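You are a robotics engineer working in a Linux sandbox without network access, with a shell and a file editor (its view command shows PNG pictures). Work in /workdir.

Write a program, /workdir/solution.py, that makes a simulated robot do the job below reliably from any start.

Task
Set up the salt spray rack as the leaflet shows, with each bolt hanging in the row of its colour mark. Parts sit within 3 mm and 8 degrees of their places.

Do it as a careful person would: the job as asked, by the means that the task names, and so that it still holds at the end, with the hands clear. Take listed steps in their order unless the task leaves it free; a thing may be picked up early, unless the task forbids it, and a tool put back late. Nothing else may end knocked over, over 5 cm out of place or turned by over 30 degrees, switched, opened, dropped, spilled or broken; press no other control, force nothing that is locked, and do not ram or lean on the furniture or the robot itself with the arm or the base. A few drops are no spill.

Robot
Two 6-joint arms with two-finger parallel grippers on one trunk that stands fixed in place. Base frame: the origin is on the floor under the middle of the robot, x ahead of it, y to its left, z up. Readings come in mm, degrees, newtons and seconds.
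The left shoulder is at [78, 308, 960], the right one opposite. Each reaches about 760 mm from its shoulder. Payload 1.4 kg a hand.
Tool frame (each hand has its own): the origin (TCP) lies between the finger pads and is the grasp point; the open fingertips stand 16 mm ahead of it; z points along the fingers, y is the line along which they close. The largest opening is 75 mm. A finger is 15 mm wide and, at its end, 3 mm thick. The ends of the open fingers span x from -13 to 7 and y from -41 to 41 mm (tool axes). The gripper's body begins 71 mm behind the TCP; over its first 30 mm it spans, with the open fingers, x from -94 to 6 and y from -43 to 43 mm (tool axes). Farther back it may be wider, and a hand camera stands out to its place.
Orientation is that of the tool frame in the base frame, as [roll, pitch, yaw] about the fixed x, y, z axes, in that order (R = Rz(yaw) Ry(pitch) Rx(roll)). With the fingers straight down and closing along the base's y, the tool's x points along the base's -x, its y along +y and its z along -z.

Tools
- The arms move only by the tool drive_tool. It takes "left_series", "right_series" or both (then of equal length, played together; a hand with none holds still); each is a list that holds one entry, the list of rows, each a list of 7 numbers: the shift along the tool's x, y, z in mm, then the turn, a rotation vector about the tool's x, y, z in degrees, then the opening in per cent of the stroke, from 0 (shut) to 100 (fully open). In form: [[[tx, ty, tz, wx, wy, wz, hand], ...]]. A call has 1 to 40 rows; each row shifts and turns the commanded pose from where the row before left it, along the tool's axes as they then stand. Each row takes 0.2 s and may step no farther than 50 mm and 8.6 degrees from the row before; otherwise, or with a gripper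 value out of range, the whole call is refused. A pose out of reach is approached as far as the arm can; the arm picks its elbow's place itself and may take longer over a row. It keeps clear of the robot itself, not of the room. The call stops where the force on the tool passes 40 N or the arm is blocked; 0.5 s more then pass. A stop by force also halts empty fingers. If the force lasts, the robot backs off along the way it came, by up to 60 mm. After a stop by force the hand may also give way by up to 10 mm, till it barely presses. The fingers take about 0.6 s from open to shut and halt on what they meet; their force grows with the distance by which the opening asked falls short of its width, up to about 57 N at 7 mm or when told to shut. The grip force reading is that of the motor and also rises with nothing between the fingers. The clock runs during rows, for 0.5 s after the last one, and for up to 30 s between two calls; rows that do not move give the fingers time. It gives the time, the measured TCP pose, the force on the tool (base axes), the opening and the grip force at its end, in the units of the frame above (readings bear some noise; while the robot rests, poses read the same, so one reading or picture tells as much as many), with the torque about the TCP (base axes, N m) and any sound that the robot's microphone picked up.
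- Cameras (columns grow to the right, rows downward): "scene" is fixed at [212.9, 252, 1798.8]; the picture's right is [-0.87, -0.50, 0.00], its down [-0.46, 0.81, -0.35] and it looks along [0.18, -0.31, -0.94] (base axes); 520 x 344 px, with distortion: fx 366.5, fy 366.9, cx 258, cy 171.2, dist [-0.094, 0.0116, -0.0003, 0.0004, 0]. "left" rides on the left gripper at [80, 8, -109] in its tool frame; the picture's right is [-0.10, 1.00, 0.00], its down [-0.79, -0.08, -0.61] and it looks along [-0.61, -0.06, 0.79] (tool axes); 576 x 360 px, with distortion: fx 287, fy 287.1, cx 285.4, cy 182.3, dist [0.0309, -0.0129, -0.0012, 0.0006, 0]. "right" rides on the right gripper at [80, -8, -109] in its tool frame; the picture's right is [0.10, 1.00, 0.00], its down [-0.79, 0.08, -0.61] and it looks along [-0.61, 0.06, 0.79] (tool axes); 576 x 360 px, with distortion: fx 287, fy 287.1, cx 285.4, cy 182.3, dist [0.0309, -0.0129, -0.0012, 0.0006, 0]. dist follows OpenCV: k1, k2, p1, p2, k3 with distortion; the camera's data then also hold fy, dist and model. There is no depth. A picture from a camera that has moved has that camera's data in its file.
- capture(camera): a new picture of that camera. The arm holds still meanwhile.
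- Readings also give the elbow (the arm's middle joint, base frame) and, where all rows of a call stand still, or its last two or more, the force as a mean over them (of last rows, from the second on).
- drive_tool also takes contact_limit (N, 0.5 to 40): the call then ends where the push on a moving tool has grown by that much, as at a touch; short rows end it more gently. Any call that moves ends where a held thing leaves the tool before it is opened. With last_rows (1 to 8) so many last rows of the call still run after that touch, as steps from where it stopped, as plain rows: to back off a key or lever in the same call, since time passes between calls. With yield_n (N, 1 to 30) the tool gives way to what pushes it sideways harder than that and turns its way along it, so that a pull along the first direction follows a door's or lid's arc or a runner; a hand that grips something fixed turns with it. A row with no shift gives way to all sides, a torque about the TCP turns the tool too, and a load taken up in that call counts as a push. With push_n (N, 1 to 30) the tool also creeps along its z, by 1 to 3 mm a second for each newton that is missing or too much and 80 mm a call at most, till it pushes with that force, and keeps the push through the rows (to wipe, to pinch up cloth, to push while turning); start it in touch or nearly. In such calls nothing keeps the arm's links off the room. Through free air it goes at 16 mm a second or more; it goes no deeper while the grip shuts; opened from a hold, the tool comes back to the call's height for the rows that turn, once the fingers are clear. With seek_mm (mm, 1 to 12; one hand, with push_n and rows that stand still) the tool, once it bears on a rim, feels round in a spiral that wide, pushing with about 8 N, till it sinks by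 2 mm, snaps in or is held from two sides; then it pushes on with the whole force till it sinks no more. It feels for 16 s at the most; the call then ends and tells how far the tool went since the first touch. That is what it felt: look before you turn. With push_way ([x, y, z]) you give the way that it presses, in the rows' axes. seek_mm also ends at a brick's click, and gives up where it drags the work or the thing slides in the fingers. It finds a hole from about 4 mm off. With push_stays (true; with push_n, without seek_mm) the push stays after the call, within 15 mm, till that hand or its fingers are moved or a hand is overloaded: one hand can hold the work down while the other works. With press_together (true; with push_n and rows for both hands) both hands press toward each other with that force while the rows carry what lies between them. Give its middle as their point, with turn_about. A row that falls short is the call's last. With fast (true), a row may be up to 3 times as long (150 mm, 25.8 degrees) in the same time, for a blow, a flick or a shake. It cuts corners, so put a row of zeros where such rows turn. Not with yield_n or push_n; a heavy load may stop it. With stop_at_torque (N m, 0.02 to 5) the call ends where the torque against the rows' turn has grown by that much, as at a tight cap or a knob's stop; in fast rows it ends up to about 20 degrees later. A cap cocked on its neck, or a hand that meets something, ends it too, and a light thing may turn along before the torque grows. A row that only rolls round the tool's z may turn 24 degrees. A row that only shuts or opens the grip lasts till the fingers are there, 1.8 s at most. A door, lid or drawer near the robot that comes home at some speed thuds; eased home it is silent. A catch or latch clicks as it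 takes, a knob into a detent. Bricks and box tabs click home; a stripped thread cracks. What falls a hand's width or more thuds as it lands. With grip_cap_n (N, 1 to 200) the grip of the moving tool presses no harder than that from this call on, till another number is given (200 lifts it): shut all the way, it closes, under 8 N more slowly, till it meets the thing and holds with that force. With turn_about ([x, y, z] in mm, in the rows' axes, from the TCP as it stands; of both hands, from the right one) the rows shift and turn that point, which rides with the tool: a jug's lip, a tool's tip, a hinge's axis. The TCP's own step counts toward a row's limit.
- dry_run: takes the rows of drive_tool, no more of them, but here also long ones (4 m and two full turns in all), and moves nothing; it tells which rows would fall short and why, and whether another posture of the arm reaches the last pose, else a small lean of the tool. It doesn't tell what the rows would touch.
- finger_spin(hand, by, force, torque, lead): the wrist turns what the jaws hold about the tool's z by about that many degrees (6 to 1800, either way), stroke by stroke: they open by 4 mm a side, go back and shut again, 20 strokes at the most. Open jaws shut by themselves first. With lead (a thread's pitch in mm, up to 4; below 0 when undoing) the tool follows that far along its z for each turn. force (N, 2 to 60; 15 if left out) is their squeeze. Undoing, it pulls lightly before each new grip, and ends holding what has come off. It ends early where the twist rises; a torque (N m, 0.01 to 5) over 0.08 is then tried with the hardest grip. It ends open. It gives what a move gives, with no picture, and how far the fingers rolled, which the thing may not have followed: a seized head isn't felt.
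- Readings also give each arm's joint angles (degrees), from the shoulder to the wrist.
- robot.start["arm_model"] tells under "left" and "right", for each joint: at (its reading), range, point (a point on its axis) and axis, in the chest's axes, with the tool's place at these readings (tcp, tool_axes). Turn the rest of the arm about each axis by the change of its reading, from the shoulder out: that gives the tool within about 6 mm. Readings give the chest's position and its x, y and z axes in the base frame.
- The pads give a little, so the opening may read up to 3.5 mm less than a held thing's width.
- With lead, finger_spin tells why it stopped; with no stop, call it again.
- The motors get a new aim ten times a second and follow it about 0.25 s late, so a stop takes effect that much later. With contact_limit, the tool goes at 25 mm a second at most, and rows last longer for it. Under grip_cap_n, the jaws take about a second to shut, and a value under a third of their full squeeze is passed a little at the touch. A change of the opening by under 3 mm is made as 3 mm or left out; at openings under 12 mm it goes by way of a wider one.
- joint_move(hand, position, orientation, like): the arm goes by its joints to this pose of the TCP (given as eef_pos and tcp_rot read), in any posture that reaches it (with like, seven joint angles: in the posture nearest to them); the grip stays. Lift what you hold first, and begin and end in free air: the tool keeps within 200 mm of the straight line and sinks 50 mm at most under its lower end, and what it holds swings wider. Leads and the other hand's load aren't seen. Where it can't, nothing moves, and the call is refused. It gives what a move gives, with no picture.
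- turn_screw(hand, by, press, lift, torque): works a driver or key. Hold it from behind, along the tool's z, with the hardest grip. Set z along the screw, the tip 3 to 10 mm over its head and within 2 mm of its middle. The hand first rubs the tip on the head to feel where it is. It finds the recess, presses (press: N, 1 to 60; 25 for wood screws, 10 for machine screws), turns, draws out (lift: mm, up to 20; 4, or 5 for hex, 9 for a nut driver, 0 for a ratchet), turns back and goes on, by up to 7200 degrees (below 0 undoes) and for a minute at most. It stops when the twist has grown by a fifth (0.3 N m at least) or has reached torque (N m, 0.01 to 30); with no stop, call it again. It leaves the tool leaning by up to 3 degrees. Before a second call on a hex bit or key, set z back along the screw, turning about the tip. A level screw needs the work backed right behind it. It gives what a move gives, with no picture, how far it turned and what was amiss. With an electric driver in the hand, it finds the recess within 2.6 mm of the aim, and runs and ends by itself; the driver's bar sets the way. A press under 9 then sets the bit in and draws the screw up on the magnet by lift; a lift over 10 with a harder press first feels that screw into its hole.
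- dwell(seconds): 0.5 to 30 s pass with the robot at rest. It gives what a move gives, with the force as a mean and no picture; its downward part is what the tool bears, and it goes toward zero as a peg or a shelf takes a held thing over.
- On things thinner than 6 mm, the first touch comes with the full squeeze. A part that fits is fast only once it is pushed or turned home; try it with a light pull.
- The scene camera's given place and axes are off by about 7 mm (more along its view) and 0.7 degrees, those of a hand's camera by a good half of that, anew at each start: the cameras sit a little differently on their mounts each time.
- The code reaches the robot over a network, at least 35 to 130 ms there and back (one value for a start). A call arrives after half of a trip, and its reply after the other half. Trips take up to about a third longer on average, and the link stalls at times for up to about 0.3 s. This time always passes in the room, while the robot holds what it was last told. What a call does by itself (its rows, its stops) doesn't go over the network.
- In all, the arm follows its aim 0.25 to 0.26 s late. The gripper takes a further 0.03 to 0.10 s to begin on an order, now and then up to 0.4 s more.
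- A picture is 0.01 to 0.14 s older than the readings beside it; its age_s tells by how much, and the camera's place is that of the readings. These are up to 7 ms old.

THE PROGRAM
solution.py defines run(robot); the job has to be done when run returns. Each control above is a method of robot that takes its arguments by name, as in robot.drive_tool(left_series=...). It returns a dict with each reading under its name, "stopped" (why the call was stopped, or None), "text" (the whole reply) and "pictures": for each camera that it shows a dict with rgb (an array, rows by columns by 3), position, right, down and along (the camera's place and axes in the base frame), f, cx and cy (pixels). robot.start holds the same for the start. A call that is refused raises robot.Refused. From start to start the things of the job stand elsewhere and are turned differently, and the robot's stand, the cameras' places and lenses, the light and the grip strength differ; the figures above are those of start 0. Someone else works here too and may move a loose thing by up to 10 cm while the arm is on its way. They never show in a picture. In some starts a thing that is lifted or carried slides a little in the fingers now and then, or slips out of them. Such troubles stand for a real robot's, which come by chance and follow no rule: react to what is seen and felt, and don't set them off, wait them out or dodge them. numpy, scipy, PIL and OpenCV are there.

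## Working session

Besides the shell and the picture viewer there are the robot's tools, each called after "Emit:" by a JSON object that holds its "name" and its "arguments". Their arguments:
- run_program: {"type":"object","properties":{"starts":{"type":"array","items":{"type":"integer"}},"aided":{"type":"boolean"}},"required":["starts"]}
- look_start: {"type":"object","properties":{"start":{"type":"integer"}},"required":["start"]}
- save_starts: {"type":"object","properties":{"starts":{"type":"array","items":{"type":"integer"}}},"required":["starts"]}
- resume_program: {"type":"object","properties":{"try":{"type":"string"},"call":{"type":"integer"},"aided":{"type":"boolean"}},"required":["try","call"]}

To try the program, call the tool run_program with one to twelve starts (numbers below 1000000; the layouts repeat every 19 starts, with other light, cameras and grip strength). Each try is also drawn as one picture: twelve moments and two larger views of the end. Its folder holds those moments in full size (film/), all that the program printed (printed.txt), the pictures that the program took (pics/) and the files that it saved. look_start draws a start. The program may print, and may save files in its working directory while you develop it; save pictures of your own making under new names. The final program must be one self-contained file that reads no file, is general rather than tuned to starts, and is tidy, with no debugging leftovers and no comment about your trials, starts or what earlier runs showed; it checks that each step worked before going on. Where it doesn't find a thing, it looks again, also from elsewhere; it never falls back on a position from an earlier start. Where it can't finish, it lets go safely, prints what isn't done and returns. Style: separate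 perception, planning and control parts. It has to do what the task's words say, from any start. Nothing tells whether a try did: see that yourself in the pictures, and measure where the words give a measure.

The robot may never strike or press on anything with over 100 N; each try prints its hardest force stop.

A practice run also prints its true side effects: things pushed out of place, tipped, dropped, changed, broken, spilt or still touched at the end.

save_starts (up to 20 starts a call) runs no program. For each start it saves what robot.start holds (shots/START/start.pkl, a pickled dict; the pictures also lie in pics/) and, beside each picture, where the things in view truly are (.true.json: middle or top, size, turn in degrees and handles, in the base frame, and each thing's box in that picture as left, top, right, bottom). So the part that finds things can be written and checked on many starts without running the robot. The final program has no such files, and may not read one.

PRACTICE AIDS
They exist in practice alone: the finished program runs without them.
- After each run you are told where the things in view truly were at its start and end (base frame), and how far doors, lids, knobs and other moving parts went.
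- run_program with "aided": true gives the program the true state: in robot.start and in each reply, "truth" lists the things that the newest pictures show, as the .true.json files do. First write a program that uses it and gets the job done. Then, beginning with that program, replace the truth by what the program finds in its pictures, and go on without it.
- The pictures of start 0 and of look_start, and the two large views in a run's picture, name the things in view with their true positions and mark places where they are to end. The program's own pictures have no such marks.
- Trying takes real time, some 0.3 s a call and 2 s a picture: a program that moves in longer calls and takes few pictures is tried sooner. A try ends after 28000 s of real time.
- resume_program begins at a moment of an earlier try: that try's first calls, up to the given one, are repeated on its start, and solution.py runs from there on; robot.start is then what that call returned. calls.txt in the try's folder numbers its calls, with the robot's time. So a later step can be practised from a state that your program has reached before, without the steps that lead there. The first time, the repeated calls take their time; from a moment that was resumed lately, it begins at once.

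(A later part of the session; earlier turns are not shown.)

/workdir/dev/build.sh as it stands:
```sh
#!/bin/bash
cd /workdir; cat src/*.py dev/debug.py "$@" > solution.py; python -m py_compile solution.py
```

```bash
cd /workdir && cat src/h_worker.py src/i_job.py dev/debug.py
```

```text
# ======================================================================================
# Control: one hand at work
# ======================================================================================

RESTING = information((1, 1, .25), (1, 1, 2))
SETTLED = information(.45, .7)
STEADY = information(.12, .2)


class Worker:
    """An arm with its camera: looks, takes and sets down.

    held: the part in the hand, posed in the tool frame; origin: the site from which it was taken;
    width: the opening at which it was gripped; traced: how well it last showed in that pose."""

    def __init__(self, robot, name, world):
        self.robot, self.world = robot, world
        self.arm = Arm(robot, name)
        self.tracker = self.arm.tracker
        self.camera = HandCamera(self.tracker)
        self.held = self.origin = None
        self.width = self.traced = 0.
        self.rng = np.random.default_rng(1)

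    def picture(self):
        reply = self.robot.capture(camera=self.arm.name)
        self.truth = reply.get('truth')  # DEBUG
        return reply['pictures'][self.arm.name]

    def carried(self):
        """The held part as a body in the room, in a list."""
        return [Part(self.held.kind, self.arm.pose @ self.held.pose, self.held.finish)] if self.held else []

    def calibrate(self):
        shots = []
        for opening in (FULL_OPENING, 40, 0):
            self.arm.grip(opening)
            shots.append((self.picture(), self.arm.opening))
        self.camera.calibrate(shots, self.arm.reading)

    def look(self):
        """A view with its true pose; view.placed tells whether landmarks were seen in it."""
        before = self.arm.pose  # DEBUG
        landmarks = self.world.landmarks()
        view, view.placed = self.camera.locate(self.picture(), self.arm.opening, landmarks,
                                               self.world.others(*landmarks) + self.carried())
        self.world.platform.pose = self.tracker.ends()[0]
        note('look', self, view, round(view.fit.share, 2), round(view.fit.visible), before.twist_to(self.arm.pose))  # DEBUG
        return view

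    def go(self, joints, opening=None):
        """Travels to joint readings by a clear route."""
        if self.arm.kinematics.slack(joints) < 0:
            raise Trouble('a place is out of reach')
        opening = self.arm.order if opening is None else opening
        widest = max(self.arm.opening, opening)
        load = self.held.pose(self.held.kind.skin[::4]) if self.held else None
        relief = self.world.relief()
        route = plan_route(relief, self.tracker, self.arm.joints, joints, widest, load)
        if route is None and self.arm.pose.p[2] < CEILING + 30:
            self.arm.slide([self.arm.pose.shifted(40 * UP)])
            route = plan_route(relief, self.tracker, self.arm.joints, joints, widest, load)
        if route is None:
            raise Trouble('there is no clear route')
        self.arm.travel(route, opening)

    def park(self):
        """Takes the hand up and out to its side, clear of the work and of the other arm."""
        joints = self.arm.kinematics.inverse(Pose(tool_turn(20 * self.arm.side), (240, 480 * self.arm.side, 1000)))
        if abs(self.arm.joints - joints).max() > 5:
            self.go(joints)

    def survey(self, targets, limit, near=330.):
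        """Views of the targets from several sides."""
        views = []
        for joints in plan_views(self.world, self.tracker, self.camera.sample, targets, limit, self.rng, near):
            try:
                self.go(joints, 0)
            except Trouble:
                continue
            views.append(self.look())
        return [view for view in views if view.placed]

    def has_dropped(self):
        return self.arm.opening < self.width - 5.5

    def inspect(self, belief, rests_at=None):
        """Looks, and finds how the held part sits in the fingers; gives the view and whether the part has slid.

        rests_at is the height of the part's middle where something is felt to bear it."""
        if self.has_dropped():
            raise Trouble(f'the {self.held.kind.name} has slipped out')
        view = self.look()
        self.held.pose = rolled(self.held, self.arm.opening)
        if rests_at is not None:
            part = self.carried()[0]
            self.held.pose = self.arm.pose.inv() @ part.pose.shifted(np.clip(.7 * (rests_at - part.middle[2]), -2, 2) * UP)
        self.held.pose, self.traced, slid = fit_held(self.held, view, self.camera.mount, belief, self.traced)
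        check_held(self)  # DEBUG
        return view, slid

    def pick(self, hop):
        """Takes a part and lifts it clear."""
        world, arm, part = self.world, self.arm, hop.part
        relief, planned = world.relief(part), part.pose @ hop.take
        opening = roomy_opening(relief, planned, hop.opening, arm.side)
        self.go(self.tracker.readings(planned.shifted(-STAND_OFF * planned.axis)), opening)
        if not world.refit(part, [self.look()]) and not part.studied:
            world.lose(part)
            raise Trouble(f'the {part.kind.name} is not where it was')
        if (norm(planned.twist_to(part.pose @ hop.take).reshape(2, 3)) > (5, 10)).any():
            raise Trouble(f'the {part.kind.name} has moved')
        if not self.grasp(part.pose @ hop.take, hop.width, part.kind.force):
            arm.grip(opening)
            self.withdraw()
            world.lose(part)
            raise Trouble(f'the fingers missed the {part.kind.name}')
        world.parts.remove(part)
        self.held = Part(part.kind, squeezed(part.kind, arm.pose.inv() @ part.pose, hop.hold, arm.opening), part.finish)
        self.width, self.traced = arm.opening, 0.
        self.origin = Site(FLOOR, part.pose, max(way_out(relief, part) - 16, 0))
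        self.inspect(RESTING, part.middle[2])
        arm.reach(arm.pose.shifted((self.origin.depth + 18) * UP), 8, 6)

    def grasp(self, tool, width, force):
        """Comes along the open fingers to the tool's pose and shuts them; True if they hold something that wide."""
        arm, lead = self.arm, np.zeros(3)
        arm.slide([tool.shifted(-22 * tool.axis)], 6)
        for attempt in range(6):
            arm.slide([tool.shifted(lead - 14 * tool.axis), tool.shifted(lead)], 4, free=False)
            miss = tool.p - arm.pose.p
            print('    at grip', miss @ tool.R, turn_of(tool.R.T @ arm.pose.R))  # DEBUG
            if (abs(miss @ tool.R) < vec(2.4, 2.4, 2) + .4 * attempt).all():
                arm.grip(0, force)
                print('    gripped', arm.opening, arm.reply[arm.name + '_finger_force'])  # DEBUG
                return width - 6 < arm.opening < width + 4
            lead += np.clip(.7 * miss, -4, 4)
        return False

    def withdraw(self):
        self.arm.slide([self.arm.pose.shifted(-STAND_OFF * self.arm.pose.axis)], 8)

    def put(self, site):
        """Sets the held part down at a site, lets go and draws back."""
        world, arm = self.world, self.arm
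        relief = world.relief()
        self.inspect(SETTLED)
        for _ in range(3):
            cost, spin = plan_put(relief, self.tracker, self.held, arm.opening, site)
            if cost >= CROWDED:
                raise Trouble(f'the hand does not fit where the {self.held.kind.name} is to go')
            above = (site.pose @ spin).shifted((site.depth + 24) * UP) @ self.held.pose.inv()
            self.go(self.tracker.readings(above))
            arm.slide([above.shifted(-14 * UP)], 4)
            view, slid = self.inspect(STEADY)
            if not slid:
                break
        carrier = Body(site.carrier.shape, site.carrier.pose)
        if site.depth and site.carrier is not FLOOR:
            world.refit(carrier, [view], (1, 1, .3), (.05, .05, .3), self.carried())
        self.insert(carrier.pose @ site.local @ spin, site)
        self.release(site)

    def height_over(self, seat):
        """How far the held part still has to sink to a seat."""
        skin = self.held.kind.skin
        return ((self.arm.pose @ self.held.pose)(skin) - seat(skin))[:, 2].mean()

    def lower(self, aim, seat, start, floor):
        """Lowers the held part over its aim, from a height over the seat toward the floor, a little at a time.
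        Gives the height at which it came to rest."""
        heights, height = [start + 9, max(start - 8, floor - 1)], np.inf
        for _ in range(10):
            self.arm.slide([aim.shifted(rise * UP) @ self.held.pose.inv() for rise in heights], 3.5, free=False)
            before, height = height, self.height_over(seat)
            print('    lower', round(heights[-1], 1), seat.twist_to(self.arm.pose @ self.held.pose), self.arm.reply[self.arm.name + '_wrist_force'])  # DEBUG
            if height < floor + 1.5 or before - height < 1.2 and (height - heights[-1] > 10 or height < floor + 4):
                break
            heights = [min(max(height - 13, floor - 1), heights[-1] - 4)]
        return height

    def insert(self, seat, site):
        """Brings the held part down to a seat, or as far as the fingers have room. Where it meets the rim of
        its hole or its pin, it is lifted, aimed anew and lowered again, in widening circles."""
        floor = release_height(self.world.relief(), seat @ self.held.pose.inv(), self.arm.opening, self.arm.side)
        lead = np.zeros(6)
        print('    hover', round(floor, 1), seat.twist_to(self.arm.pose @ self.held.pose))  # DEBUG
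        for attempt in range(16 if site.depth else 2):
            trial = np.append(circle(np.clip(.35 * (attempt - 2), 0, 2.5), 0, 1, phase=137 * attempt), np.zeros(3))
            height = self.lower(seat.moved(lead + trial), seat, site.depth, floor)
            if height < floor + 4 + (attempt > 3) * site.slide / 2 + 3 * (not site.depth):
                return
            if 1.5 < abs(height - site.depth) < 13:
                self.inspect(RESTING, seat(self.held.kind.middle)[2] + site.depth)
            else:
                self.inspect(STEADY)
            error = seat.twist_to(self.arm.pose @ self.held.pose) - trial
            print('      seen', attempt, error + trial)  # DEBUG
            lead -= np.clip(error * vec(.6, .6, 0, .3, .3, .5), -3, 3)
        if self.world.missing():
            self.world.hints.append(seat(self.held.kind.middle))
        raise Trouble(f'the {self.held.kind.name} does not go into its place')

    def release(self, site):
        """Lets go, draws back along the fingers and checks that the part stands at the site."""
        world, arm = self.world, self.arm
        part = Part(self.held.kind, site.lands or site.pose, self.held.finish)
        arm.grip(roomy_opening(world.relief(), arm.pose, arm.opening + RELEASE_PLAY + 2, arm.side))
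        self.held = None
        world.parts.append(part)
        self.withdraw()
        if not world.refit(part, [self.look()], (1.5, 1.5, 1) if site.depth else (4, 4, 1), (1.5, 1.5, 6)):
            world.lose(part)
            raise Trouble(f'the {part.kind.name} does not show where it was set down')
        print('    placed', np.array(site.error(part)))  # DEBUG

    def recover(self):
        """After trouble: sets down what the hand still holds, or notes where it has left the hand."""
        world, arm, tried = self.world, self.arm, []
        while self.held:
            arm.play([arm.command] * 4)
            part, relief, foot = self.carried()[0], world.relief(), arm.kinematics.foot
            options = [(5, self.origin)] + stations(world, relief, part, foot) + drop_places(world, relief, part, foot)
            options = [(price + plan_put(relief, self.tracker, self.held, arm.opening, site)[0], site)
                       for price, site in options if all(norm(site.pose.p - other.pose.p) > 1 for other in tried)]
            cost, site = min(options, key=lambda option: option[0], default=(CROWDED, None))
            if self.has_dropped() or cost >= CROWDED or len(tried) > 3:
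                arm.grip(arm.opening + RELEASE_PLAY)
                self.held = None
                world.hints.append(part.middle)
                return
            tried.append(site)
            try:
                arm.reach(arm.pose.shifted(way_out(relief, part) * UP), 8, 6)
                self.put(site)
            except Trouble as trouble:
                print(trouble)


# ======================================================================================
# The job
# ======================================================================================

class Step:
    """One part of the rack: its kind and finish, and where it belongs in the base's frame."""

    def __init__(self, name, kind, place, depth, slide=0., finish=None, rests_on=None):
        self.name, self.kind, self.place, self.depth, self.slide = name, kind, place, depth, slide
        self.finish, self.rests_on = finish, rests_on
        self.tries = self.failures = 0

    def suits(self, part):
        return part.kind is self.kind and part.finish == self.finish

    def nominal(self, world):
        return Site(world.base, Pose(None, self.place), self.depth, self.slide)

    def part(self, world):
        """The part that sits in this step's place, if any."""
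        return next((part for part in world.parts if self.suits(part)
                     and (np.array(self.nominal(world).error(part)) < (2.8, 6.5)).all()), None)

    def site(self, world):
        """The place, tied to the part that carries it."""
        site, carrier = self.nominal(world), self.rests_on and self.rests_on.part(world)
        if carrier is None:
            return site
        seat = self.rests_on.nominal(world).pose
        spins = carrier.pose @ carrier.kind.alike
        carrier.pose = spins[norm(turn_of(spins.R @ seat.R.T)).argmin()]
        return Site(carrier, seat.inv() @ site.pose, self.depth, self.slide)


def leaflet_steps(rows):
    """The steps in the leaflet's order; rows tells the row that is marked for each finish."""
    deck = Step('the deck', DECK, (0, DECK_Y, DECK_Z), 10)
    tube = Step('the collector tube', TUBE, (*SOCKET, BASE_Z - 11), 11)
    return [*(Step('a nut', NUT, (x, y, BASE_Z), 20, 6) for x, y in PINS),
            *(Step('a post', POST, (x, y, BASE_Z - 10), 10) for x, y in POST_HOLES), deck,
            *(Step(f'a {finish} bolt', BOLT, (x, DECK_Y + rows[finish], DECK_Z - 42.3), 50, 8, finish, deck)
              for finish in FINISHES for x in (34, -34)),
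            tube, Step('the funnel', FUNNEL, (*SOCKET, 830.5), 11, rests_on=tube)]


class Job:
    """Finds the things, and brings them to their places one after the other."""

    TRIES = 14

    def __init__(self, robot, board):
        self.world = World(board)
        self.workers = [Worker(robot, name, self.world) for name in ('left', 'right')]
        self.steps = []
        self.rng = np.random.default_rng(2)

    def take_turn(self, worker):
        """Gives the work place to one arm."""
        for other in self.workers:
            if other is not worker:
                other.park()
        return worker

    def survey(self, worker, area, limit, near=330.):
        """Views of an area (x0, x1, y0, y1 in the board's frame)."""
        targets = self.world.board(grid(*area, 0, 30).reshape(-1, 3))
        targets[:, 2] = np.clip(15 - self.world.relief().gap(targets), 775, 850)
        return self.take_turn(worker).survey(targets, limit, near)

    def berths(self):
        """Parts, posed in all the holes and seats in which one may have come to sit."""
        seats = [(kind, (*hole, BOARD_Z)) for kind in (BOLT, POST) for hole in BLOCK_HOLES]
        seats += [(POST, (*seat, BOARD_Z + 2)) for seat in POST_SEATS]
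        seats += [(DECK, DECK_SEAT), (TUBE, (*TUBE_SEAT, BOARD_Z)), (FUNNEL, (*FUNNEL_SEAT, BOARD_Z))]
        return ([Part(step.kind, step.site(self.world).pose) for step in self.steps]
                + [Part(kind, self.world.board @ Pose(None, place)) for kind, place in seats])

    def digest(self, views, hints):
        """Checks the known parts against the views and looks for the missing ones; keeps so many new hints."""
        world = self.world
        roofed = any(step.kind is DECK and step.part(world) for step in self.steps)
        world.audit(views, [part for part in world.parts if not (roofed and part.kind is POST)])
        doubts = world.discover(views, self.berths())
        world.hints = world.hints + doubts[:hints] if world.missing() else []

    def look_around(self):
        left, right = self.workers
        for worker in self.workers:
            worker.park()
            worker.calibrate()
        views, rows = [], None
        for _ in range(3):
            views += self.survey(left, (-100, 160, -100, 380), 4) + self.survey(right, (-190, 190, -520, -40), 8)
            self.digest(views, 2)
            rows = self.world.read_marks(views)
            if rows and self.world.leaflet:
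                break
        if not rows:
            raise Trouble('the colour marks do not show')
        self.steps = leaflet_steps(rows)

    def search(self):
        """Looks closely at the first hint or, if there is none, all over the table."""
        left, right = self.workers
        if self.world.hints:
            x, y, _ = self.world.board.inv()(self.world.hints.pop(0))
            self.digest(self.survey(left if y > 60 else right, (x - 105, x + 105, y - 105, y + 105), 5, 260), 0)
        else:
            self.digest(self.survey(left, (-220, 200, -40, 560), 6) + self.survey(right, (-220, 200, -580, 40), 10), 2)

    def plan(self, step, parts, loose):
        """The next carry for a step: of one of these parts or, if none can be gripped, of a loose neighbour."""
        def whim(count):
            return self.rng.uniform(0, min(4 * step.failures, 12), count)

        trackers = [worker.tracker for worker in self.workers]
        neighbours = [other for other in loose if other.kind is not DECK
                      and any(0 < norm(other.middle - part.middle) < 90 for part in parts)]
        for choice, goal in ((parts, step.site(self.world)), (neighbours, None)):
            hops = [hop for hop in (plan_hop(self.world, trackers, part, goal, whim) for part in choice) if hop]
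            if hops:
                return min(hops, key=lambda hop: hop.cost)
        raise Trouble(f'there is no way to grip {step.name}')

    def work_on(self, step):
        """One search or one carry toward getting a step done."""
        world = self.world
        placed = [other.part(world) for other in self.steps]
        loose = [part for part in world.parts if part not in placed]
        parts = [part for part in loose if step.suits(part)]
        if world.hints or not parts:
            return self.search()
        hop = self.plan(step, parts, loose)
        worker = self.take_turn(next(worker for worker in self.workers if worker.tracker is hop.tracker))
        try:
            worker.pick(hop)
            worker.put(hop.site)
        finally:
            worker.recover()

    def undone(self):
        return [step for step in self.steps if step.part(self.world) is None]

    def build(self):
        """Works on the first step that is not done, till all are."""
        while self.undone():
            step = self.undone()[0]
            step.tries += 1
            if step.tries > self.TRIES:
                raise Trouble(f'too many tries for {step.name}')
            print('STEP', step.name, step.place, 'try', step.tries)  # DEBUG
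            if step.failures > 3: raise Trouble('debug cap')  # DEBUG
            try:
                self.work_on(step)
            except Trouble as trouble:
                print(f'{step.name}: {trouble}')
                step.failures += 1

    def run(self):
        try:
            self.look_around()
            for _ in range(3):
                self.build()
                self.digest(self.survey(self.workers[1], (-60, 60, -130, 130), 4, 240), 0)
                if not self.undone():
                    break
        except Trouble as trouble:
            print('Giving up:', trouble)
        for worker in self.workers:
            try:
                worker.park()
            except Trouble as trouble:
                print(f'The {worker.arm.name} hand is not parked: {trouble}')
        for step in self.undone():
            print('Not done:', step.name)
        print('The rack is set up.' if self.steps and not self.undone() else 'The rack is not finished.')


def run(robot):
    """Finds the board, in the scene's picture or else in new ones, and does the job."""
    remember_truth(robot)  # DEBUG
    board = find_board(View(robot.start['pictures']['scene']))
    for camera in ('scene', 'right', 'left'):
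        board = board or find_board(View(robot.capture(camera=camera)['pictures'][camera]))
    if board is None:
        print('The rack is not begun: its board does not show.')
    else:
        Job(robot, board).run()


import pickle, time
np.set_printoptions(precision=2, suppress=True, linewidth=170)
import builtins
def print(*values):
    text = ' '.join(str(v) for v in values)
    with open('log.txt', 'a') as f: f.write(text + '\n')
    if not text.startswith((' ', 'STEP')): builtins.print(text)
COUNT, TRUE, TRACES = [0], {}, []
CENTRES = {'nut': 7, 'bolt': 30, 'tube': 42.5, 'funnel': 24, 'post': 38, 'deck': 15}
def remember_truth(robot):
    for t in robot.start.get('truth') or []:
        if t['name'].endswith('base') or t['name'].endswith('board'): TRUE['base'] = t['centre']
def truth_of(worker, part):
    if not getattr(worker, 'truth', None) or 'base' not in TRUE: return None
    W = worker.world.board @ Pose(None, (-TRUE['base'][0], -TRUE['base'][1], 0))
    c = part.pose(vec(0, 0, CENTRES[part.kind.name]))
    ts = [t for t in worker.truth if t['name'].split()[-1] == part.kind.name]
    if not ts: return None
    t = min(ts, key=lambda t: norm(W(vec(*t['centre'])) - c))
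    return c - W(vec(*t['centre'])), t
def check_held(worker):
    r = truth_of(worker, worker.carried()[0])
    if r: print('      held err', r[0], 'tilt', round(angle(worker.carried()[0].pose.axis, UP), 1), r[1].get('tilt'))
def log_trace(arm, path, driven, free):
    TRACES.append((arm.name, np.array(path), arm.joints, driven, free, arm.opening, arm.order))
    pickle.dump(TRACES, open('traces.pkl', 'wb'))
def note(tag, worker, view, *values):
    COUNT[0] += 1
    print('   ', tag, COUNT[0], worker.arm.name[0], 't', worker.arm.reply['time_s'], *values)
    for part in worker.world.parts:
        r = view.sees(part.middle) and truth_of(worker, part)
        if r and 3 < norm(r[0]) and not getattr(part, 'told', 0) and COUNT[0] > 12 and norm(part.middle - view.pose.p) < 300:
            part.told = 1; print('      OFF', part.kind.name, part.middle, r[0], r[1].get('tilt'))
    with open(f'v{COUNT[0]:03d}.pkl', 'wb') as f:
        pickle.dump(dict(rgb=cv2.imencode('.png', view.rgb)[1], focal=view.focal, centre=view.centre, R=view.pose.R, p=view.pose.p, board=(worker.world.board.R, worker.world.board.p),
                         mount=(worker.camera.mount.R, worker.camera.mount.p), opening=worker.arm.opening, truth=getattr(worker, 'truth', None), base=TRUE.get('base'),
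                         parts=[(p.kind.name, p.pose.R, p.pose.p) for p in worker.world.parts + worker.carried()]), f)
```

```bash
cd /workdir && cat > dev/final.sh <<'EOF'
#!/bin/bash
# builds the program without the debugging lines
cd /workdir; cat src/*.py | grep -v '# DEBUG' > solution.py; python -m py_compile solution.py; python -m pyflakes solution.py 2>/dev/null; wc -l solution.py
EOF
cat dev/w3.py; cat dev/show.py; cat dev/lib.py; cd dev; timeout 500 python w3.py 3 6 2>&1 | tail -50
```

```text
from w1 import *
import json,time,io,contextlib
trs=[HandTracker(Kinematics(s)) for s in (1,-1)]
d0=D['012_start0']; CL=Pose(*d0['board']).inv()(d0['cloth'])
def layout(s,flip=1):
    T={}
    for c in ('scene','right','left'):
        for t in json.load(open(f'/workdir/shots/{s}/pics/000_{c}.true.json'))['things']: T[(t['name'],tuple(t['centre']))]=t
    b=[t['centre'] for t in T.values() if t['name'].endswith('base')] or [[t['centre'][0]-50,t['centre'][1]-275] for t in T.values() if t['name'].endswith('deck')]
    w=World(Pose(None,(*b[0][:2],0))); w.leaflet=Body(leaflet_shape(),Pose(None,(b[0][0]+203,-60 if s==16 else -80,0))); w.cloth=Body(Shape().solid(w.board(CL)),Pose())
    for t in T.values():
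        k=KN.get(t['name'].split()[-1])
        if k in (NUT,BOLT,TUBE,FUNNEL):
            R=attitude(t['yaw']+90*flip,t['tilt'],30) if t['tilt'] else attitude(t['yaw']+30)
            if t['tilt'] and k is TUBE and s==14: R=attitude(-10,t['tilt'])
            if 0<t['tilt']<60 and k is NUT: R=attitude(180 if t['centre'][0]<b[0][0] else 0,t['tilt'],30)
            w.parts.append(Part(k,Pose(R,vec(*t['centre'])-R@vec(0,0,k.length/2)),t['name'].split()[0] if k is BOLT else None))
    return w
class FakeWorker:
    def __init__(s,t): s.tracker=t
def job_of(w):
    j=Job.__new__(Job); j.world=w; j.workers=[FakeWorker(t) for t in trs]; j.steps=leaflet_steps(dict(zinc=45,yellow=0,black=-45)); j.rng=np.random.default_rng(0); return j
def advance(j,step,limit=6):
    w=j.world; log=[]
    while step.part(w) is None and len(log)<limit:
        placed=[o.part(w) for o in j.steps]; loose=[p for p in w.parts if p not in placed]
        buf=io.StringIO()
        try:
            with contextlib.redirect_stdout(buf): hop=j.plan(step,[p for p in loose if step.suits(p)],loose)
        except Trouble: log.append('FAIL '+str([(p.middle.round(),p.pose.axis) for p in loose if step.suits(p)])); break
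        if not hasattr(hop,'take'): log.append('NUDGE'); hop.part.pose=hop.part.pose.shifted(hop.shift); continue
        tool=hop.part.pose@hop.take
        log.append(f"{'' if step.suits(hop.part) else 'N:'}{hop.cost:.0f}{'L' if hop.tracker is trs[0] else ''}/w{hop.width:.0f}/t{angle(tool.axis,-UP):.0f}"+(f"/s{norm(turn_of(hop.hold.R@hop.take.R.T)):.0f}" if norm(turn_of(hop.hold.R@hop.take.R.T))>1 else '')+('' if hop.opening>hop.width+12.9 else '/narrow')+('' if hop.site.carrier is not FLOOR else f'>fl{angle(hop.site.pose.axis,UP):.0f}')+('>hole' if hop.site.carrier is w.block else ''))
        hop.part.pose=hop.site.lands or hop.site.pose
    return log
if __name__=='__main__':
  for s in map(int,sys.argv[1:]):
    for flip in (1,-1):
        w=layout(s,flip)
        if flip<0 and all(angle(p.pose.axis,UP)<60 for p in w.parts): continue
        j=job_of(w); out=[]; t=time.time()
        for step in j.steps:
            log=advance(j,step)
            if log and (len(log)>1 or log[0][0] in 'FN' or float(log[0].split('/')[0].rstrip('L'))>20): out.append(step.kind.name+':'+' '.join(log))
            if log and log[-1].startswith('FAIL'): break
        print('L',s,flip,f'{time.time()-t:.0f}s',' | '.join(out),flush=True)
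from lib import *
KN={k.name:k for k in KINDS}
def load(run,n):
    d=pickle.load(open(f'/workdir/runs/{run}/v{n:03d}.pkl','rb'))
    v=View(dict(rgb=cv2.imdecode(d['rgb'],1),f=d['focal'][0],fy=d['focal'][1],cx=d['centre'][0],cy=d['centre'][1],right=d['R'][:,0],down=d['R'][:,1],along=d['R'][:,2],position=d['p']))
    v.mount=Pose(*d['mount']); v.tool=v.pose@v.mount.inv(); v.opening=d['opening']; v.board=Pose(*d['board'])
    v.free&=~v.cover([Body(hand_shape(d['opening']),v.tool)],3)
    v.parts=[Part(KN[n],Pose(R,p)) for n,R,p in d['parts']]
    return v
def crop(v,bodies,centre=None,half=(70,70),sc=4,both=True):
    raw=cv2.resize(v.rgb[...,::-1],None,fx=sc,fy=sc,interpolation=cv2.INTER_CUBIC); im=raw.copy()
    for b in bodies: overlay(v,b.edges(v.pose.p)[0],sc,im=im)
    c=v.project(v.tool(vec(0,0,30)) if centre is None else centre).astype(int)
    c=np.clip(c,half,np.array([576,360])-half)
    cut=lambda a:flip(a[(c[1]-half[1])*sc:(c[1]+half[1])*sc,(c[0]-half[0])*sc:(c[0]+half[0])*sc])
    return np.vstack([cut(raw),cut(im)]) if both else cut(im)
if __name__=='__main__':
    run=sys.argv[1]; ims=[]; full='-f' in sys.argv
    for n in [int(a) for a in sys.argv[2:] if a[0]!='-']:
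        v=load(run,n); bodies=v.parts+[Body(base_shape(),v.board)]
        if full:
            im=cv2.resize(v.rgb[...,::-1],None,fx=1.,fy=1.)
            if '-r' not in sys.argv:
                for b in bodies: overlay(v,b.edges(v.pose.p)[0],1,im=im)
            im=flip(im)
        else: im=crop(v,bodies,half=(45,55))
        cv2.putText(im,str(n),(4,18),0,.6,(0,255,255),2); ims.append(im)
    k=3 if full else 5
    while len(ims)%k and len(ims)>k: ims.append(0*ims[0])
    cv2.imwrite('/workdir/v/a.png',np.vstack([np.hstack(ims[i:i+k]) for i in range(0,len(ims),k)]))
import glob,pickle,sys,os
SRC=''.join(open(f).read() for f in sorted(glob.glob('/workdir/src/*.py')))
open('/tmp/solmod.py','w').write(SRC); sys.path.insert(0,'/tmp')
from solmod import *
from mont import mont
np.set_printoptions(precision=2,suppress=True,linewidth=170)
def rpy(a): return Rotation.from_euler('xyz',a,degrees=True).as_matrix()
def overlay(v,P,sc=1,col=(0,0,255),im=None):
    if im is None: im=cv2.resize(v.rgb[...,::-1],None,fx=sc,fy=sc,interpolation=cv2.INTER_CUBIC)
    uv=v.project(P)
    for u in uv[v.lookup(v.free,uv)]: cv2.circle(im,tuple(np.round((u+.5)*sc-.5).astype(int)),0 if sc<2 else 1,col,-1)
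    return im
def flip(im): return np.ascontiguousarray(im[::-1,::-1])
L 3 1 28s nut:39/w28/t30/s12 | nut:47/w28/t20>fl25 1/w24/t0 | bolt:27/w28/t30 | bolt:23/w27/t33
L 3 -1 35s nut:47/w28/t20>fl25 1/w24/t0 | nut:47/w14/t20>fl45 1/w24/t0 | bolt:21/w27/t25
L 6 1 19s 
L 6 -1 24s tube:36/w32/t15>fl90 6/w32/t40
```

```bash
cd /workdir && bash dev/build.sh && cp -r src old/src_014
```

```text
(no output)
```

Emit:
{"name": "run_program", "arguments": {"starts": [98,99,101,105,107,108]}}

```text
start 98: the program ran to its end; ended at 862 s after 460 calls; force stops 0; side effects: none; picture: runs/014_start98/film.png
truly, at the start (base frame, mm): plated sample nut middle [310.0, -444.0, 752.0], turned -88.0 degrees; plated sample nut middle [608.0, -412.0, 752.0], turned -83.0 degrees; rack post middle [380.0, 265.0, 792.0], turned -90.0 degrees; rack post middle [380.0, 213.0, 792.0], turned -90.0 degrees; rack post middle [380.0, 161.0, 792.0], turned -90.0 degrees; rack post middle [380.0, 109.0, 792.0], turned -90.0 degrees; rack deck middle [510.0, 190.0, 775.0], turned -90.0 degrees; zinc sample bolt middle [495.0, -453.0, 782.0], turned 8.0 degrees; zinc sample bolt middle [371.0, -194.0, 782.0], turned 92.0 degrees; yellow sample bolt middle [445.0, -392.0, 782.0], turned -168.0 degrees; yellow sample bolt middle [277.0, -479.0, 750.0], turned 86.0 degrees; black sample bolt middle [314.0, -261.0, 750.0], turned 163.0 degrees; black sample bolt middle [625.0, -467.0, 770.0], turned -25.0 degrees; fog collector tube middle [431.0, -316.0, 794.0], turned 38.0 degrees; fog collector funnel middle [604.0, -273.0, 764.0], turned 133.0 degrees; salt spray rack base middle [460.0, -85.0, 770.0], turned -90.0 degrees
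truly, at the end (base frame, mm): plated sample nut middle [425.0, -159.0, 775.0], turned -31.0 degrees; plated sample nut middle [424.0, -205.0, 775.0], turned 28.0 degrees; rack post middle [416.0, 37.0, 796.0], turned -122.0 degrees; rack post middle [504.0, 37.0, 796.0], turned -105.0 degrees; rack post middle [416.0, -114.0, 796.0], turned -104.0 degrees; rack post middle [504.0, -113.0, 796.0], turned -105.0 degrees; rack deck middle [460.0, -38.0, 839.0], turned -90.0 degrees; black sample bolt middle [494.0, -84.0, 812.0], turned 29.0 degrees; fog collector tube middle [488.0, -183.0, 799.0], turned 56.0 degrees; fog collector funnel middle [489.0, -183.0, 854.0], turned 150.0 degrees; orange cloth middle [579.0, -582.0, 761.0], its own corners [[646.0, -555.0, 757.0], [626.0, -667.0, 762.0], [633.0, -611.0, 792.0], [542.0, -496.0, 741.0]], 22% lying open
a nut: the nut is not where it was
a nut: a move was stopped: stopped in row 4 (right hand): the held thing left the tool; the commanded pose is now the measured one
a nut: a move was stopped: stopped in row 4 (right hand): the held thing left the tool; the commanded pose is now the measured one
a nut: the nut is not where it was
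a yellow bolt: the hand does not fit where the bolt is to go
The rack is set up.

start 99: the program ran to its end; ended at 648 s after 391 calls; force stops 0; side effects: none; picture: runs/014_start99/film.png
truly, at the start (base frame, mm): plated sample nut middle [409.0, -514.0, 747.0], turned -89.0 degrees; plated sample nut middle [346.0, -444.0, 759.0], turned -164.0 degrees; rack post middle [380.0, 265.0, 792.0], turned -90.0 degrees; rack post middle [380.0, 213.0, 792.0], turned -90.0 degrees; rack post middle [380.0, 161.0, 792.0], turned -90.0 degrees; rack post middle [380.0, 109.0, 792.0], turned -90.0 degrees; rack deck middle [510.0, 190.0, 775.0], turned -90.0 degrees; zinc sample bolt middle [526.0, -255.0, 782.0], turned 95.0 degrees; zinc sample bolt middle [621.0, -378.0, 770.0], turned 27.0 degrees; yellow sample bolt middle [531.0, -478.0, 760.0], turned -3.0 degrees; yellow sample bolt middle [605.0, -435.0, 770.0], turned -12.0 degrees; black sample bolt middle [290.0, -391.0, 770.0], turned 153.0 degrees; black sample bolt middle [343.0, -220.0, 782.0], turned 45.0 degrees; fog collector tube middle [295.0, -236.0, 782.0], turned 91.0 degrees; fog collector funnel middle [607.0, -248.0, 764.0], turned -127.0 degrees; salt spray rack base middle [460.0, -85.0, 770.0], turned -90.0 degrees
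truly, at the end (base frame, mm): plated sample nut middle [424.0, -158.0, 775.0], turned -31.0 degrees; plated sample nut middle [425.0, -204.0, 775.0], turned -151.0 degrees; rack post middle [417.0, -112.0, 796.0], turned -134.0 degrees; rack post middle [505.0, 38.0, 796.0], turned -102.0 degrees; rack post middle [416.0, 38.0, 796.0], turned -104.0 degrees; rack post middle [505.0, -112.0, 796.0], turned -121.0 degrees; rack deck middle [460.0, -37.0, 839.0], turned -90.0 degrees; zinc sample bolt middle [494.0, 8.0, 812.0], turned 151.0 degrees; zinc sample bolt middle [427.0, 8.0, 812.0], turned 91.0 degrees; yellow sample bolt middle [426.0, -37.0, 812.0], turned 149.0 degrees; yellow sample bolt middle [495.0, -38.0, 812.0], turned 32.0 degrees; black sample bolt middle [426.0, -82.0, 812.0], turned 150.0 degrees; black sample bolt middle [494.0, -83.0, 812.0], turned 30.0 degrees; fog collector tube middle [489.0, -182.0, 799.0], turned 91.0 degrees; fog collector funnel middle [490.0, -182.0, 854.0], turned -111.0 degrees; orange cloth middle [580.0, -582.0, 760.0], its own corners [[646.0, -556.0, 756.0], [626.0, -667.0, 762.0], [633.0, -611.0, 792.0], [543.0, -502.0, 741.0]], 21% lying open
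the deck: the deck does not go into its place
The rack is set up.

start 101: the program ran to its end; ended at 721 s after 379 calls; force stops 0; side effects: none; picture: runs/014_start101/film.png
truly, at the start (base frame, mm): plated sample nut middle [507.0, -509.0, 759.0], turned 80.0 degrees; plated sample nut middle [321.0, -499.0, 754.0], turned -147.0 degrees; rack post middle [380.0, 215.0, 792.0], turned -90.0 degrees; rack post middle [380.0, 163.0, 792.0], turned -90.0 degrees; rack post middle [380.0, 111.0, 792.0], turned -90.0 degrees; rack post middle [380.0, 59.0, 792.0], turned -90.0 degrees; rack deck middle [510.0, 140.0, 775.0], turned -90.0 degrees; zinc sample bolt middle [449.0, -583.0, 770.0], turned -156.0 degrees; zinc sample bolt middle [607.0, -267.0, 770.0], turned 147.0 degrees; yellow sample bolt middle [438.0, -391.0, 782.0], turned 6.0 degrees; yellow sample bolt middle [456.0, -444.0, 782.0], turned 65.0 degrees; black sample bolt middle [443.0, -313.0, 782.0], turned 141.0 degrees; black sample bolt middle [601.0, -476.0, 770.0], turned -112.0 degrees; fog collector tube middle [268.0, -310.0, 756.0], turned -93.0 degrees; fog collector funnel middle [277.0, -424.0, 760.0], turned 76.0 degrees; salt spray rack base middle [460.0, -135.0, 770.0], turned -90.0 degrees
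truly, at the end (base frame, mm): plated sample nut middle [425.0, -208.0, 775.0], turned -150.0 degrees; plated sample nut middle [424.0, -254.0, 775.0], turned -90.0 degrees; rack post middle [416.0, -13.0, 796.0], turned -120.0 degrees; rack post middle [416.0, -163.0, 796.0], turned -135.0 degrees; rack post middle [505.0, -13.0, 796.0], turned -122.0 degrees; rack post middle [504.0, -163.0, 796.0], turned -120.0 degrees; rack deck middle [460.0, -87.0, 839.0], turned -90.0 degrees; zinc sample bolt middle [426.0, -43.0, 812.0], turned -90.0 degrees; zinc sample bolt middle [494.0, -43.0, 812.0], turned -144.0 degrees; yellow sample bolt middle [426.0, -88.0, 812.0], turned 31.0 degrees; yellow sample bolt middle [495.0, -87.0, 812.0], turned 88.0 degrees; black sample bolt middle [494.0, -133.0, 812.0], turned 150.0 degrees; black sample bolt middle [426.0, -132.0, 812.0], turned -89.0 degrees; fog collector tube middle [489.0, -233.0, 799.0], turned 151.0 degrees; fog collector funnel middle [490.0, -233.0, 854.0], turned -14.0 degrees; orange cloth middle [579.0, -632.0, 761.0], its own corners [[646.0, -605.0, 757.0], [626.0, -717.0, 762.0], [633.0, -661.0, 792.0], [542.0, -546.0, 741.0]], 22% lying open
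a nut: the nut is not where it was
The rack is set up.

start 105: the program ran to its end; ended at 679 s after 393 calls; force stops 0; side effects: none; picture: runs/014_start105/film.png
truly, at the start (base frame, mm): plated sample nut middle [313.0, -402.0, 752.0], turned 92.0 degrees; plated sample nut middle [312.0, -144.0, 747.0], turned 66.0 degrees; rack post middle [380.0, 315.0, 792.0], turned -90.0 degrees; rack post middle [380.0, 263.0, 792.0], turned -90.0 degrees; rack post middle [380.0, 211.0, 792.0], turned -90.0 degrees; rack post middle [380.0, 159.0, 792.0], turned -90.0 degrees; rack deck middle [510.0, 240.0, 775.0], turned -90.0 degrees; zinc sample bolt middle [322.0, -327.0, 770.0], turned 102.0 degrees; zinc sample bolt middle [307.0, -282.0, 770.0], turned 22.0 degrees; yellow sample bolt middle [437.0, -213.0, 782.0], turned 57.0 degrees; yellow sample bolt middle [338.0, -457.0, 770.0], turned 84.0 degrees; black sample bolt middle [413.0, -472.0, 770.0], turned 154.0 degrees; black sample bolt middle [610.0, -189.0, 770.0], turned 77.0 degrees; fog collector tube middle [368.0, -188.0, 794.0], turned -19.0 degrees; fog collector funnel middle [604.0, -297.0, 764.0], turned -172.0 degrees; salt spray rack base middle [460.0, -35.0, 770.0], turned -90.0 degrees
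truly, at the end (base frame, mm): plated sample nut middle [426.0, -155.0, 775.0], turned -29.0 degrees; rack post middle [505.0, 86.0, 796.0], turned -120.0 degrees; rack post middle [417.0, 86.0, 796.0], turned -105.0 degrees; rack post middle [417.0, -64.0, 796.0], turned -121.0 degrees; rack post middle [505.0, -64.0, 796.0], turned -105.0 degrees; rack deck middle [461.0, 12.0, 839.0], turned -90.0 degrees; zinc sample bolt middle [427.0, 56.0, 812.0], turned -150.0 degrees; zinc sample bolt middle [495.0, 56.0, 812.0], turned 32.0 degrees; yellow sample bolt middle [495.0, 12.0, 812.0], turned 31.0 degrees; yellow sample bolt middle [427.0, 12.0, 812.0], turned 91.0 degrees; black sample bolt middle [495.0, -33.0, 812.0], turned -149.0 degrees; black sample bolt middle [427.0, -34.0, 812.0], turned 150.0 degrees; fog collector tube middle [488.0, -133.0, 799.0], turned -19.0 degrees; fog collector funnel middle [488.0, -133.0, 854.0], turned -157.0 degrees; orange cloth middle [579.0, -532.0, 761.0], its own corners [[646.0, -505.0, 757.0], [626.0, -617.0, 762.0], [633.0, -561.0, 792.0], [542.0, -446.0, 741.0]], 22% lying open
a nut: the fingers missed the nut
The rack is set up.

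start 107: the program ran to its end; ended at 591 s after 347 calls; force stops 0; side effects: none; picture: runs/014_start107/film.png
truly, at the start (base frame, mm): plated sample nut middle [606.0, -191.0, 759.0], turned -9.0 degrees; plated sample nut middle [450.0, -485.0, 747.0], turned 82.0 degrees; rack post middle [430.0, 315.0, 792.0], turned -90.0 degrees; rack post middle [430.0, 263.0, 792.0], turned -90.0 degrees; rack post middle [430.0, 211.0, 792.0], turned -90.0 degrees; rack post middle [430.0, 159.0, 792.0], turned -90.0 degrees; rack deck middle [560.0, 240.0, 775.0], turned -90.0 degrees; zinc sample bolt middle [661.0, -197.0, 770.0], turned 12.0 degrees; zinc sample bolt middle [564.0, -401.0, 782.0], turned 95.0 degrees; yellow sample bolt middle [342.0, -315.0, 770.0], turned 0.0 degrees; yellow sample bolt middle [697.0, -424.0, 750.0], turned 94.0 degrees; black sample bolt middle [360.0, -447.0, 770.0], turned -165.0 degrees; black sample bolt middle [456.0, -257.0, 782.0], turned -177.0 degrees; fog collector tube middle [388.0, -287.0, 794.0], turned -118.0 degrees; fog collector funnel middle [345.0, -195.0, 764.0], turned -67.0 degrees; salt spray rack base middle [510.0, -35.0, 770.0], turned -90.0 degrees
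truly, at the end (base frame, mm): plated sample nut middle [475.0, -152.0, 775.0], turned 30.0 degrees; plated sample nut middle [475.0, -109.0, 775.0], turned 150.0 degrees; rack post middle [467.0, -63.0, 796.0], turned -135.0 degrees; rack post middle [466.0, 87.0, 796.0], turned -121.0 degrees; rack post middle [554.0, 87.0, 796.0], turned -105.0 degrees; rack post middle [555.0, -63.0, 796.0], turned -106.0 degrees; rack deck middle [511.0, 12.0, 839.0], turned -90.0 degrees; zinc sample bolt middle [476.0, 56.0, 812.0], turned 92.0 degrees; zinc sample bolt middle [544.0, 56.0, 812.0], turned 150.0 degrees; yellow sample bolt middle [545.0, 12.0, 812.0], turned -29.0 degrees; yellow sample bolt middle [477.0, 12.0, 812.0], turned 150.0 degrees; black sample bolt middle [544.0, -34.0, 812.0], turned -90.0 degrees; black sample bolt middle [476.0, -33.0, 812.0], turned 146.0 degrees; fog collector tube middle [538.0, -132.0, 799.0], turned -102.0 degrees; fog collector funnel middle [538.0, -133.0, 854.0], turned -68.0 degrees
the deck: a move was stopped: stopped in row 6 (left hand): the held thing left the tool; the commanded pose is now the measured one
The rack is set up.

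start 108: the program ran to its end; ended at 507 s after 312 calls; force stops 0; side effects: none; picture: runs/014_start108/film.png
truly, at the start (base frame, mm): plated sample nut middle [369.0, -170.0, 759.0], turned 29.0 degrees; plated sample nut middle [600.0, -308.0, 754.0], turned -138.0 degrees; rack post middle [380.0, 315.0, 792.0], turned -90.0 degrees; rack post middle [380.0, 263.0, 792.0], turned -90.0 degrees; rack post middle [380.0, 211.0, 792.0], turned -90.0 degrees; rack post middle [380.0, 159.0, 792.0], turned -90.0 degrees; rack deck middle [510.0, 240.0, 775.0], turned -90.0 degrees; zinc sample bolt middle [384.0, -252.0, 782.0], turned -39.0 degrees; zinc sample bolt middle [343.0, -314.0, 782.0], turned 106.0 degrees; yellow sample bolt middle [385.0, -456.0, 770.0], turned -116.0 degrees; yellow sample bolt middle [570.0, -204.0, 782.0], turned 159.0 degrees; black sample bolt middle [601.0, -136.0, 770.0], turned -142.0 degrees; black sample bolt middle [292.0, -321.0, 770.0], turned 177.0 degrees; fog collector tube middle [313.0, -443.0, 782.0], turned -28.0 degrees; fog collector funnel middle [385.0, -395.0, 778.0], turned -90.0 degrees; salt spray rack base middle [460.0, -35.0, 770.0], turned -90.0 degrees
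truly, at the end (base frame, mm): plated sample nut middle [425.0, -109.0, 775.0], turned 30.0 degrees; plated sample nut middle [425.0, -154.0, 775.0], turned -148.0 degrees; rack post middle [416.0, -64.0, 796.0], turned -137.0 degrees; rack post middle [417.0, 87.0, 796.0], turned -121.0 degrees; rack post middle [504.0, 87.0, 796.0], turned -107.0 degrees; rack post middle [504.0, -63.0, 796.0], turned -121.0 degrees; rack deck middle [461.0, 11.0, 839.0], turned -90.0 degrees; zinc sample bolt middle [494.0, 56.0, 812.0], turned 32.0 degrees; zinc sample bolt middle [426.0, 56.0, 812.0], turned 151.0 degrees; yellow sample bolt middle [426.0, 11.0, 812.0], turned -31.0 degrees; yellow sample bolt middle [494.0, 11.0, 812.0], turned 149.0 degrees; black sample bolt middle [494.0, -34.0, 812.0], turned -91.0 degrees; black sample bolt middle [427.0, -34.0, 812.0], turned -90.0 degrees; fog collector tube middle [488.0, -134.0, 799.0], turned 16.0 degrees; fog collector funnel middle [488.0, -133.0, 854.0], turned -60.0 degrees; orange cloth middle [579.0, -532.0, 761.0], its own corners [[646.0, -505.0, 757.0], [626.0, -617.0, 762.0], [633.0, -561.0, 792.0], [542.0, -446.0, 741.0]], 22% lying open
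The rack is set up.
```

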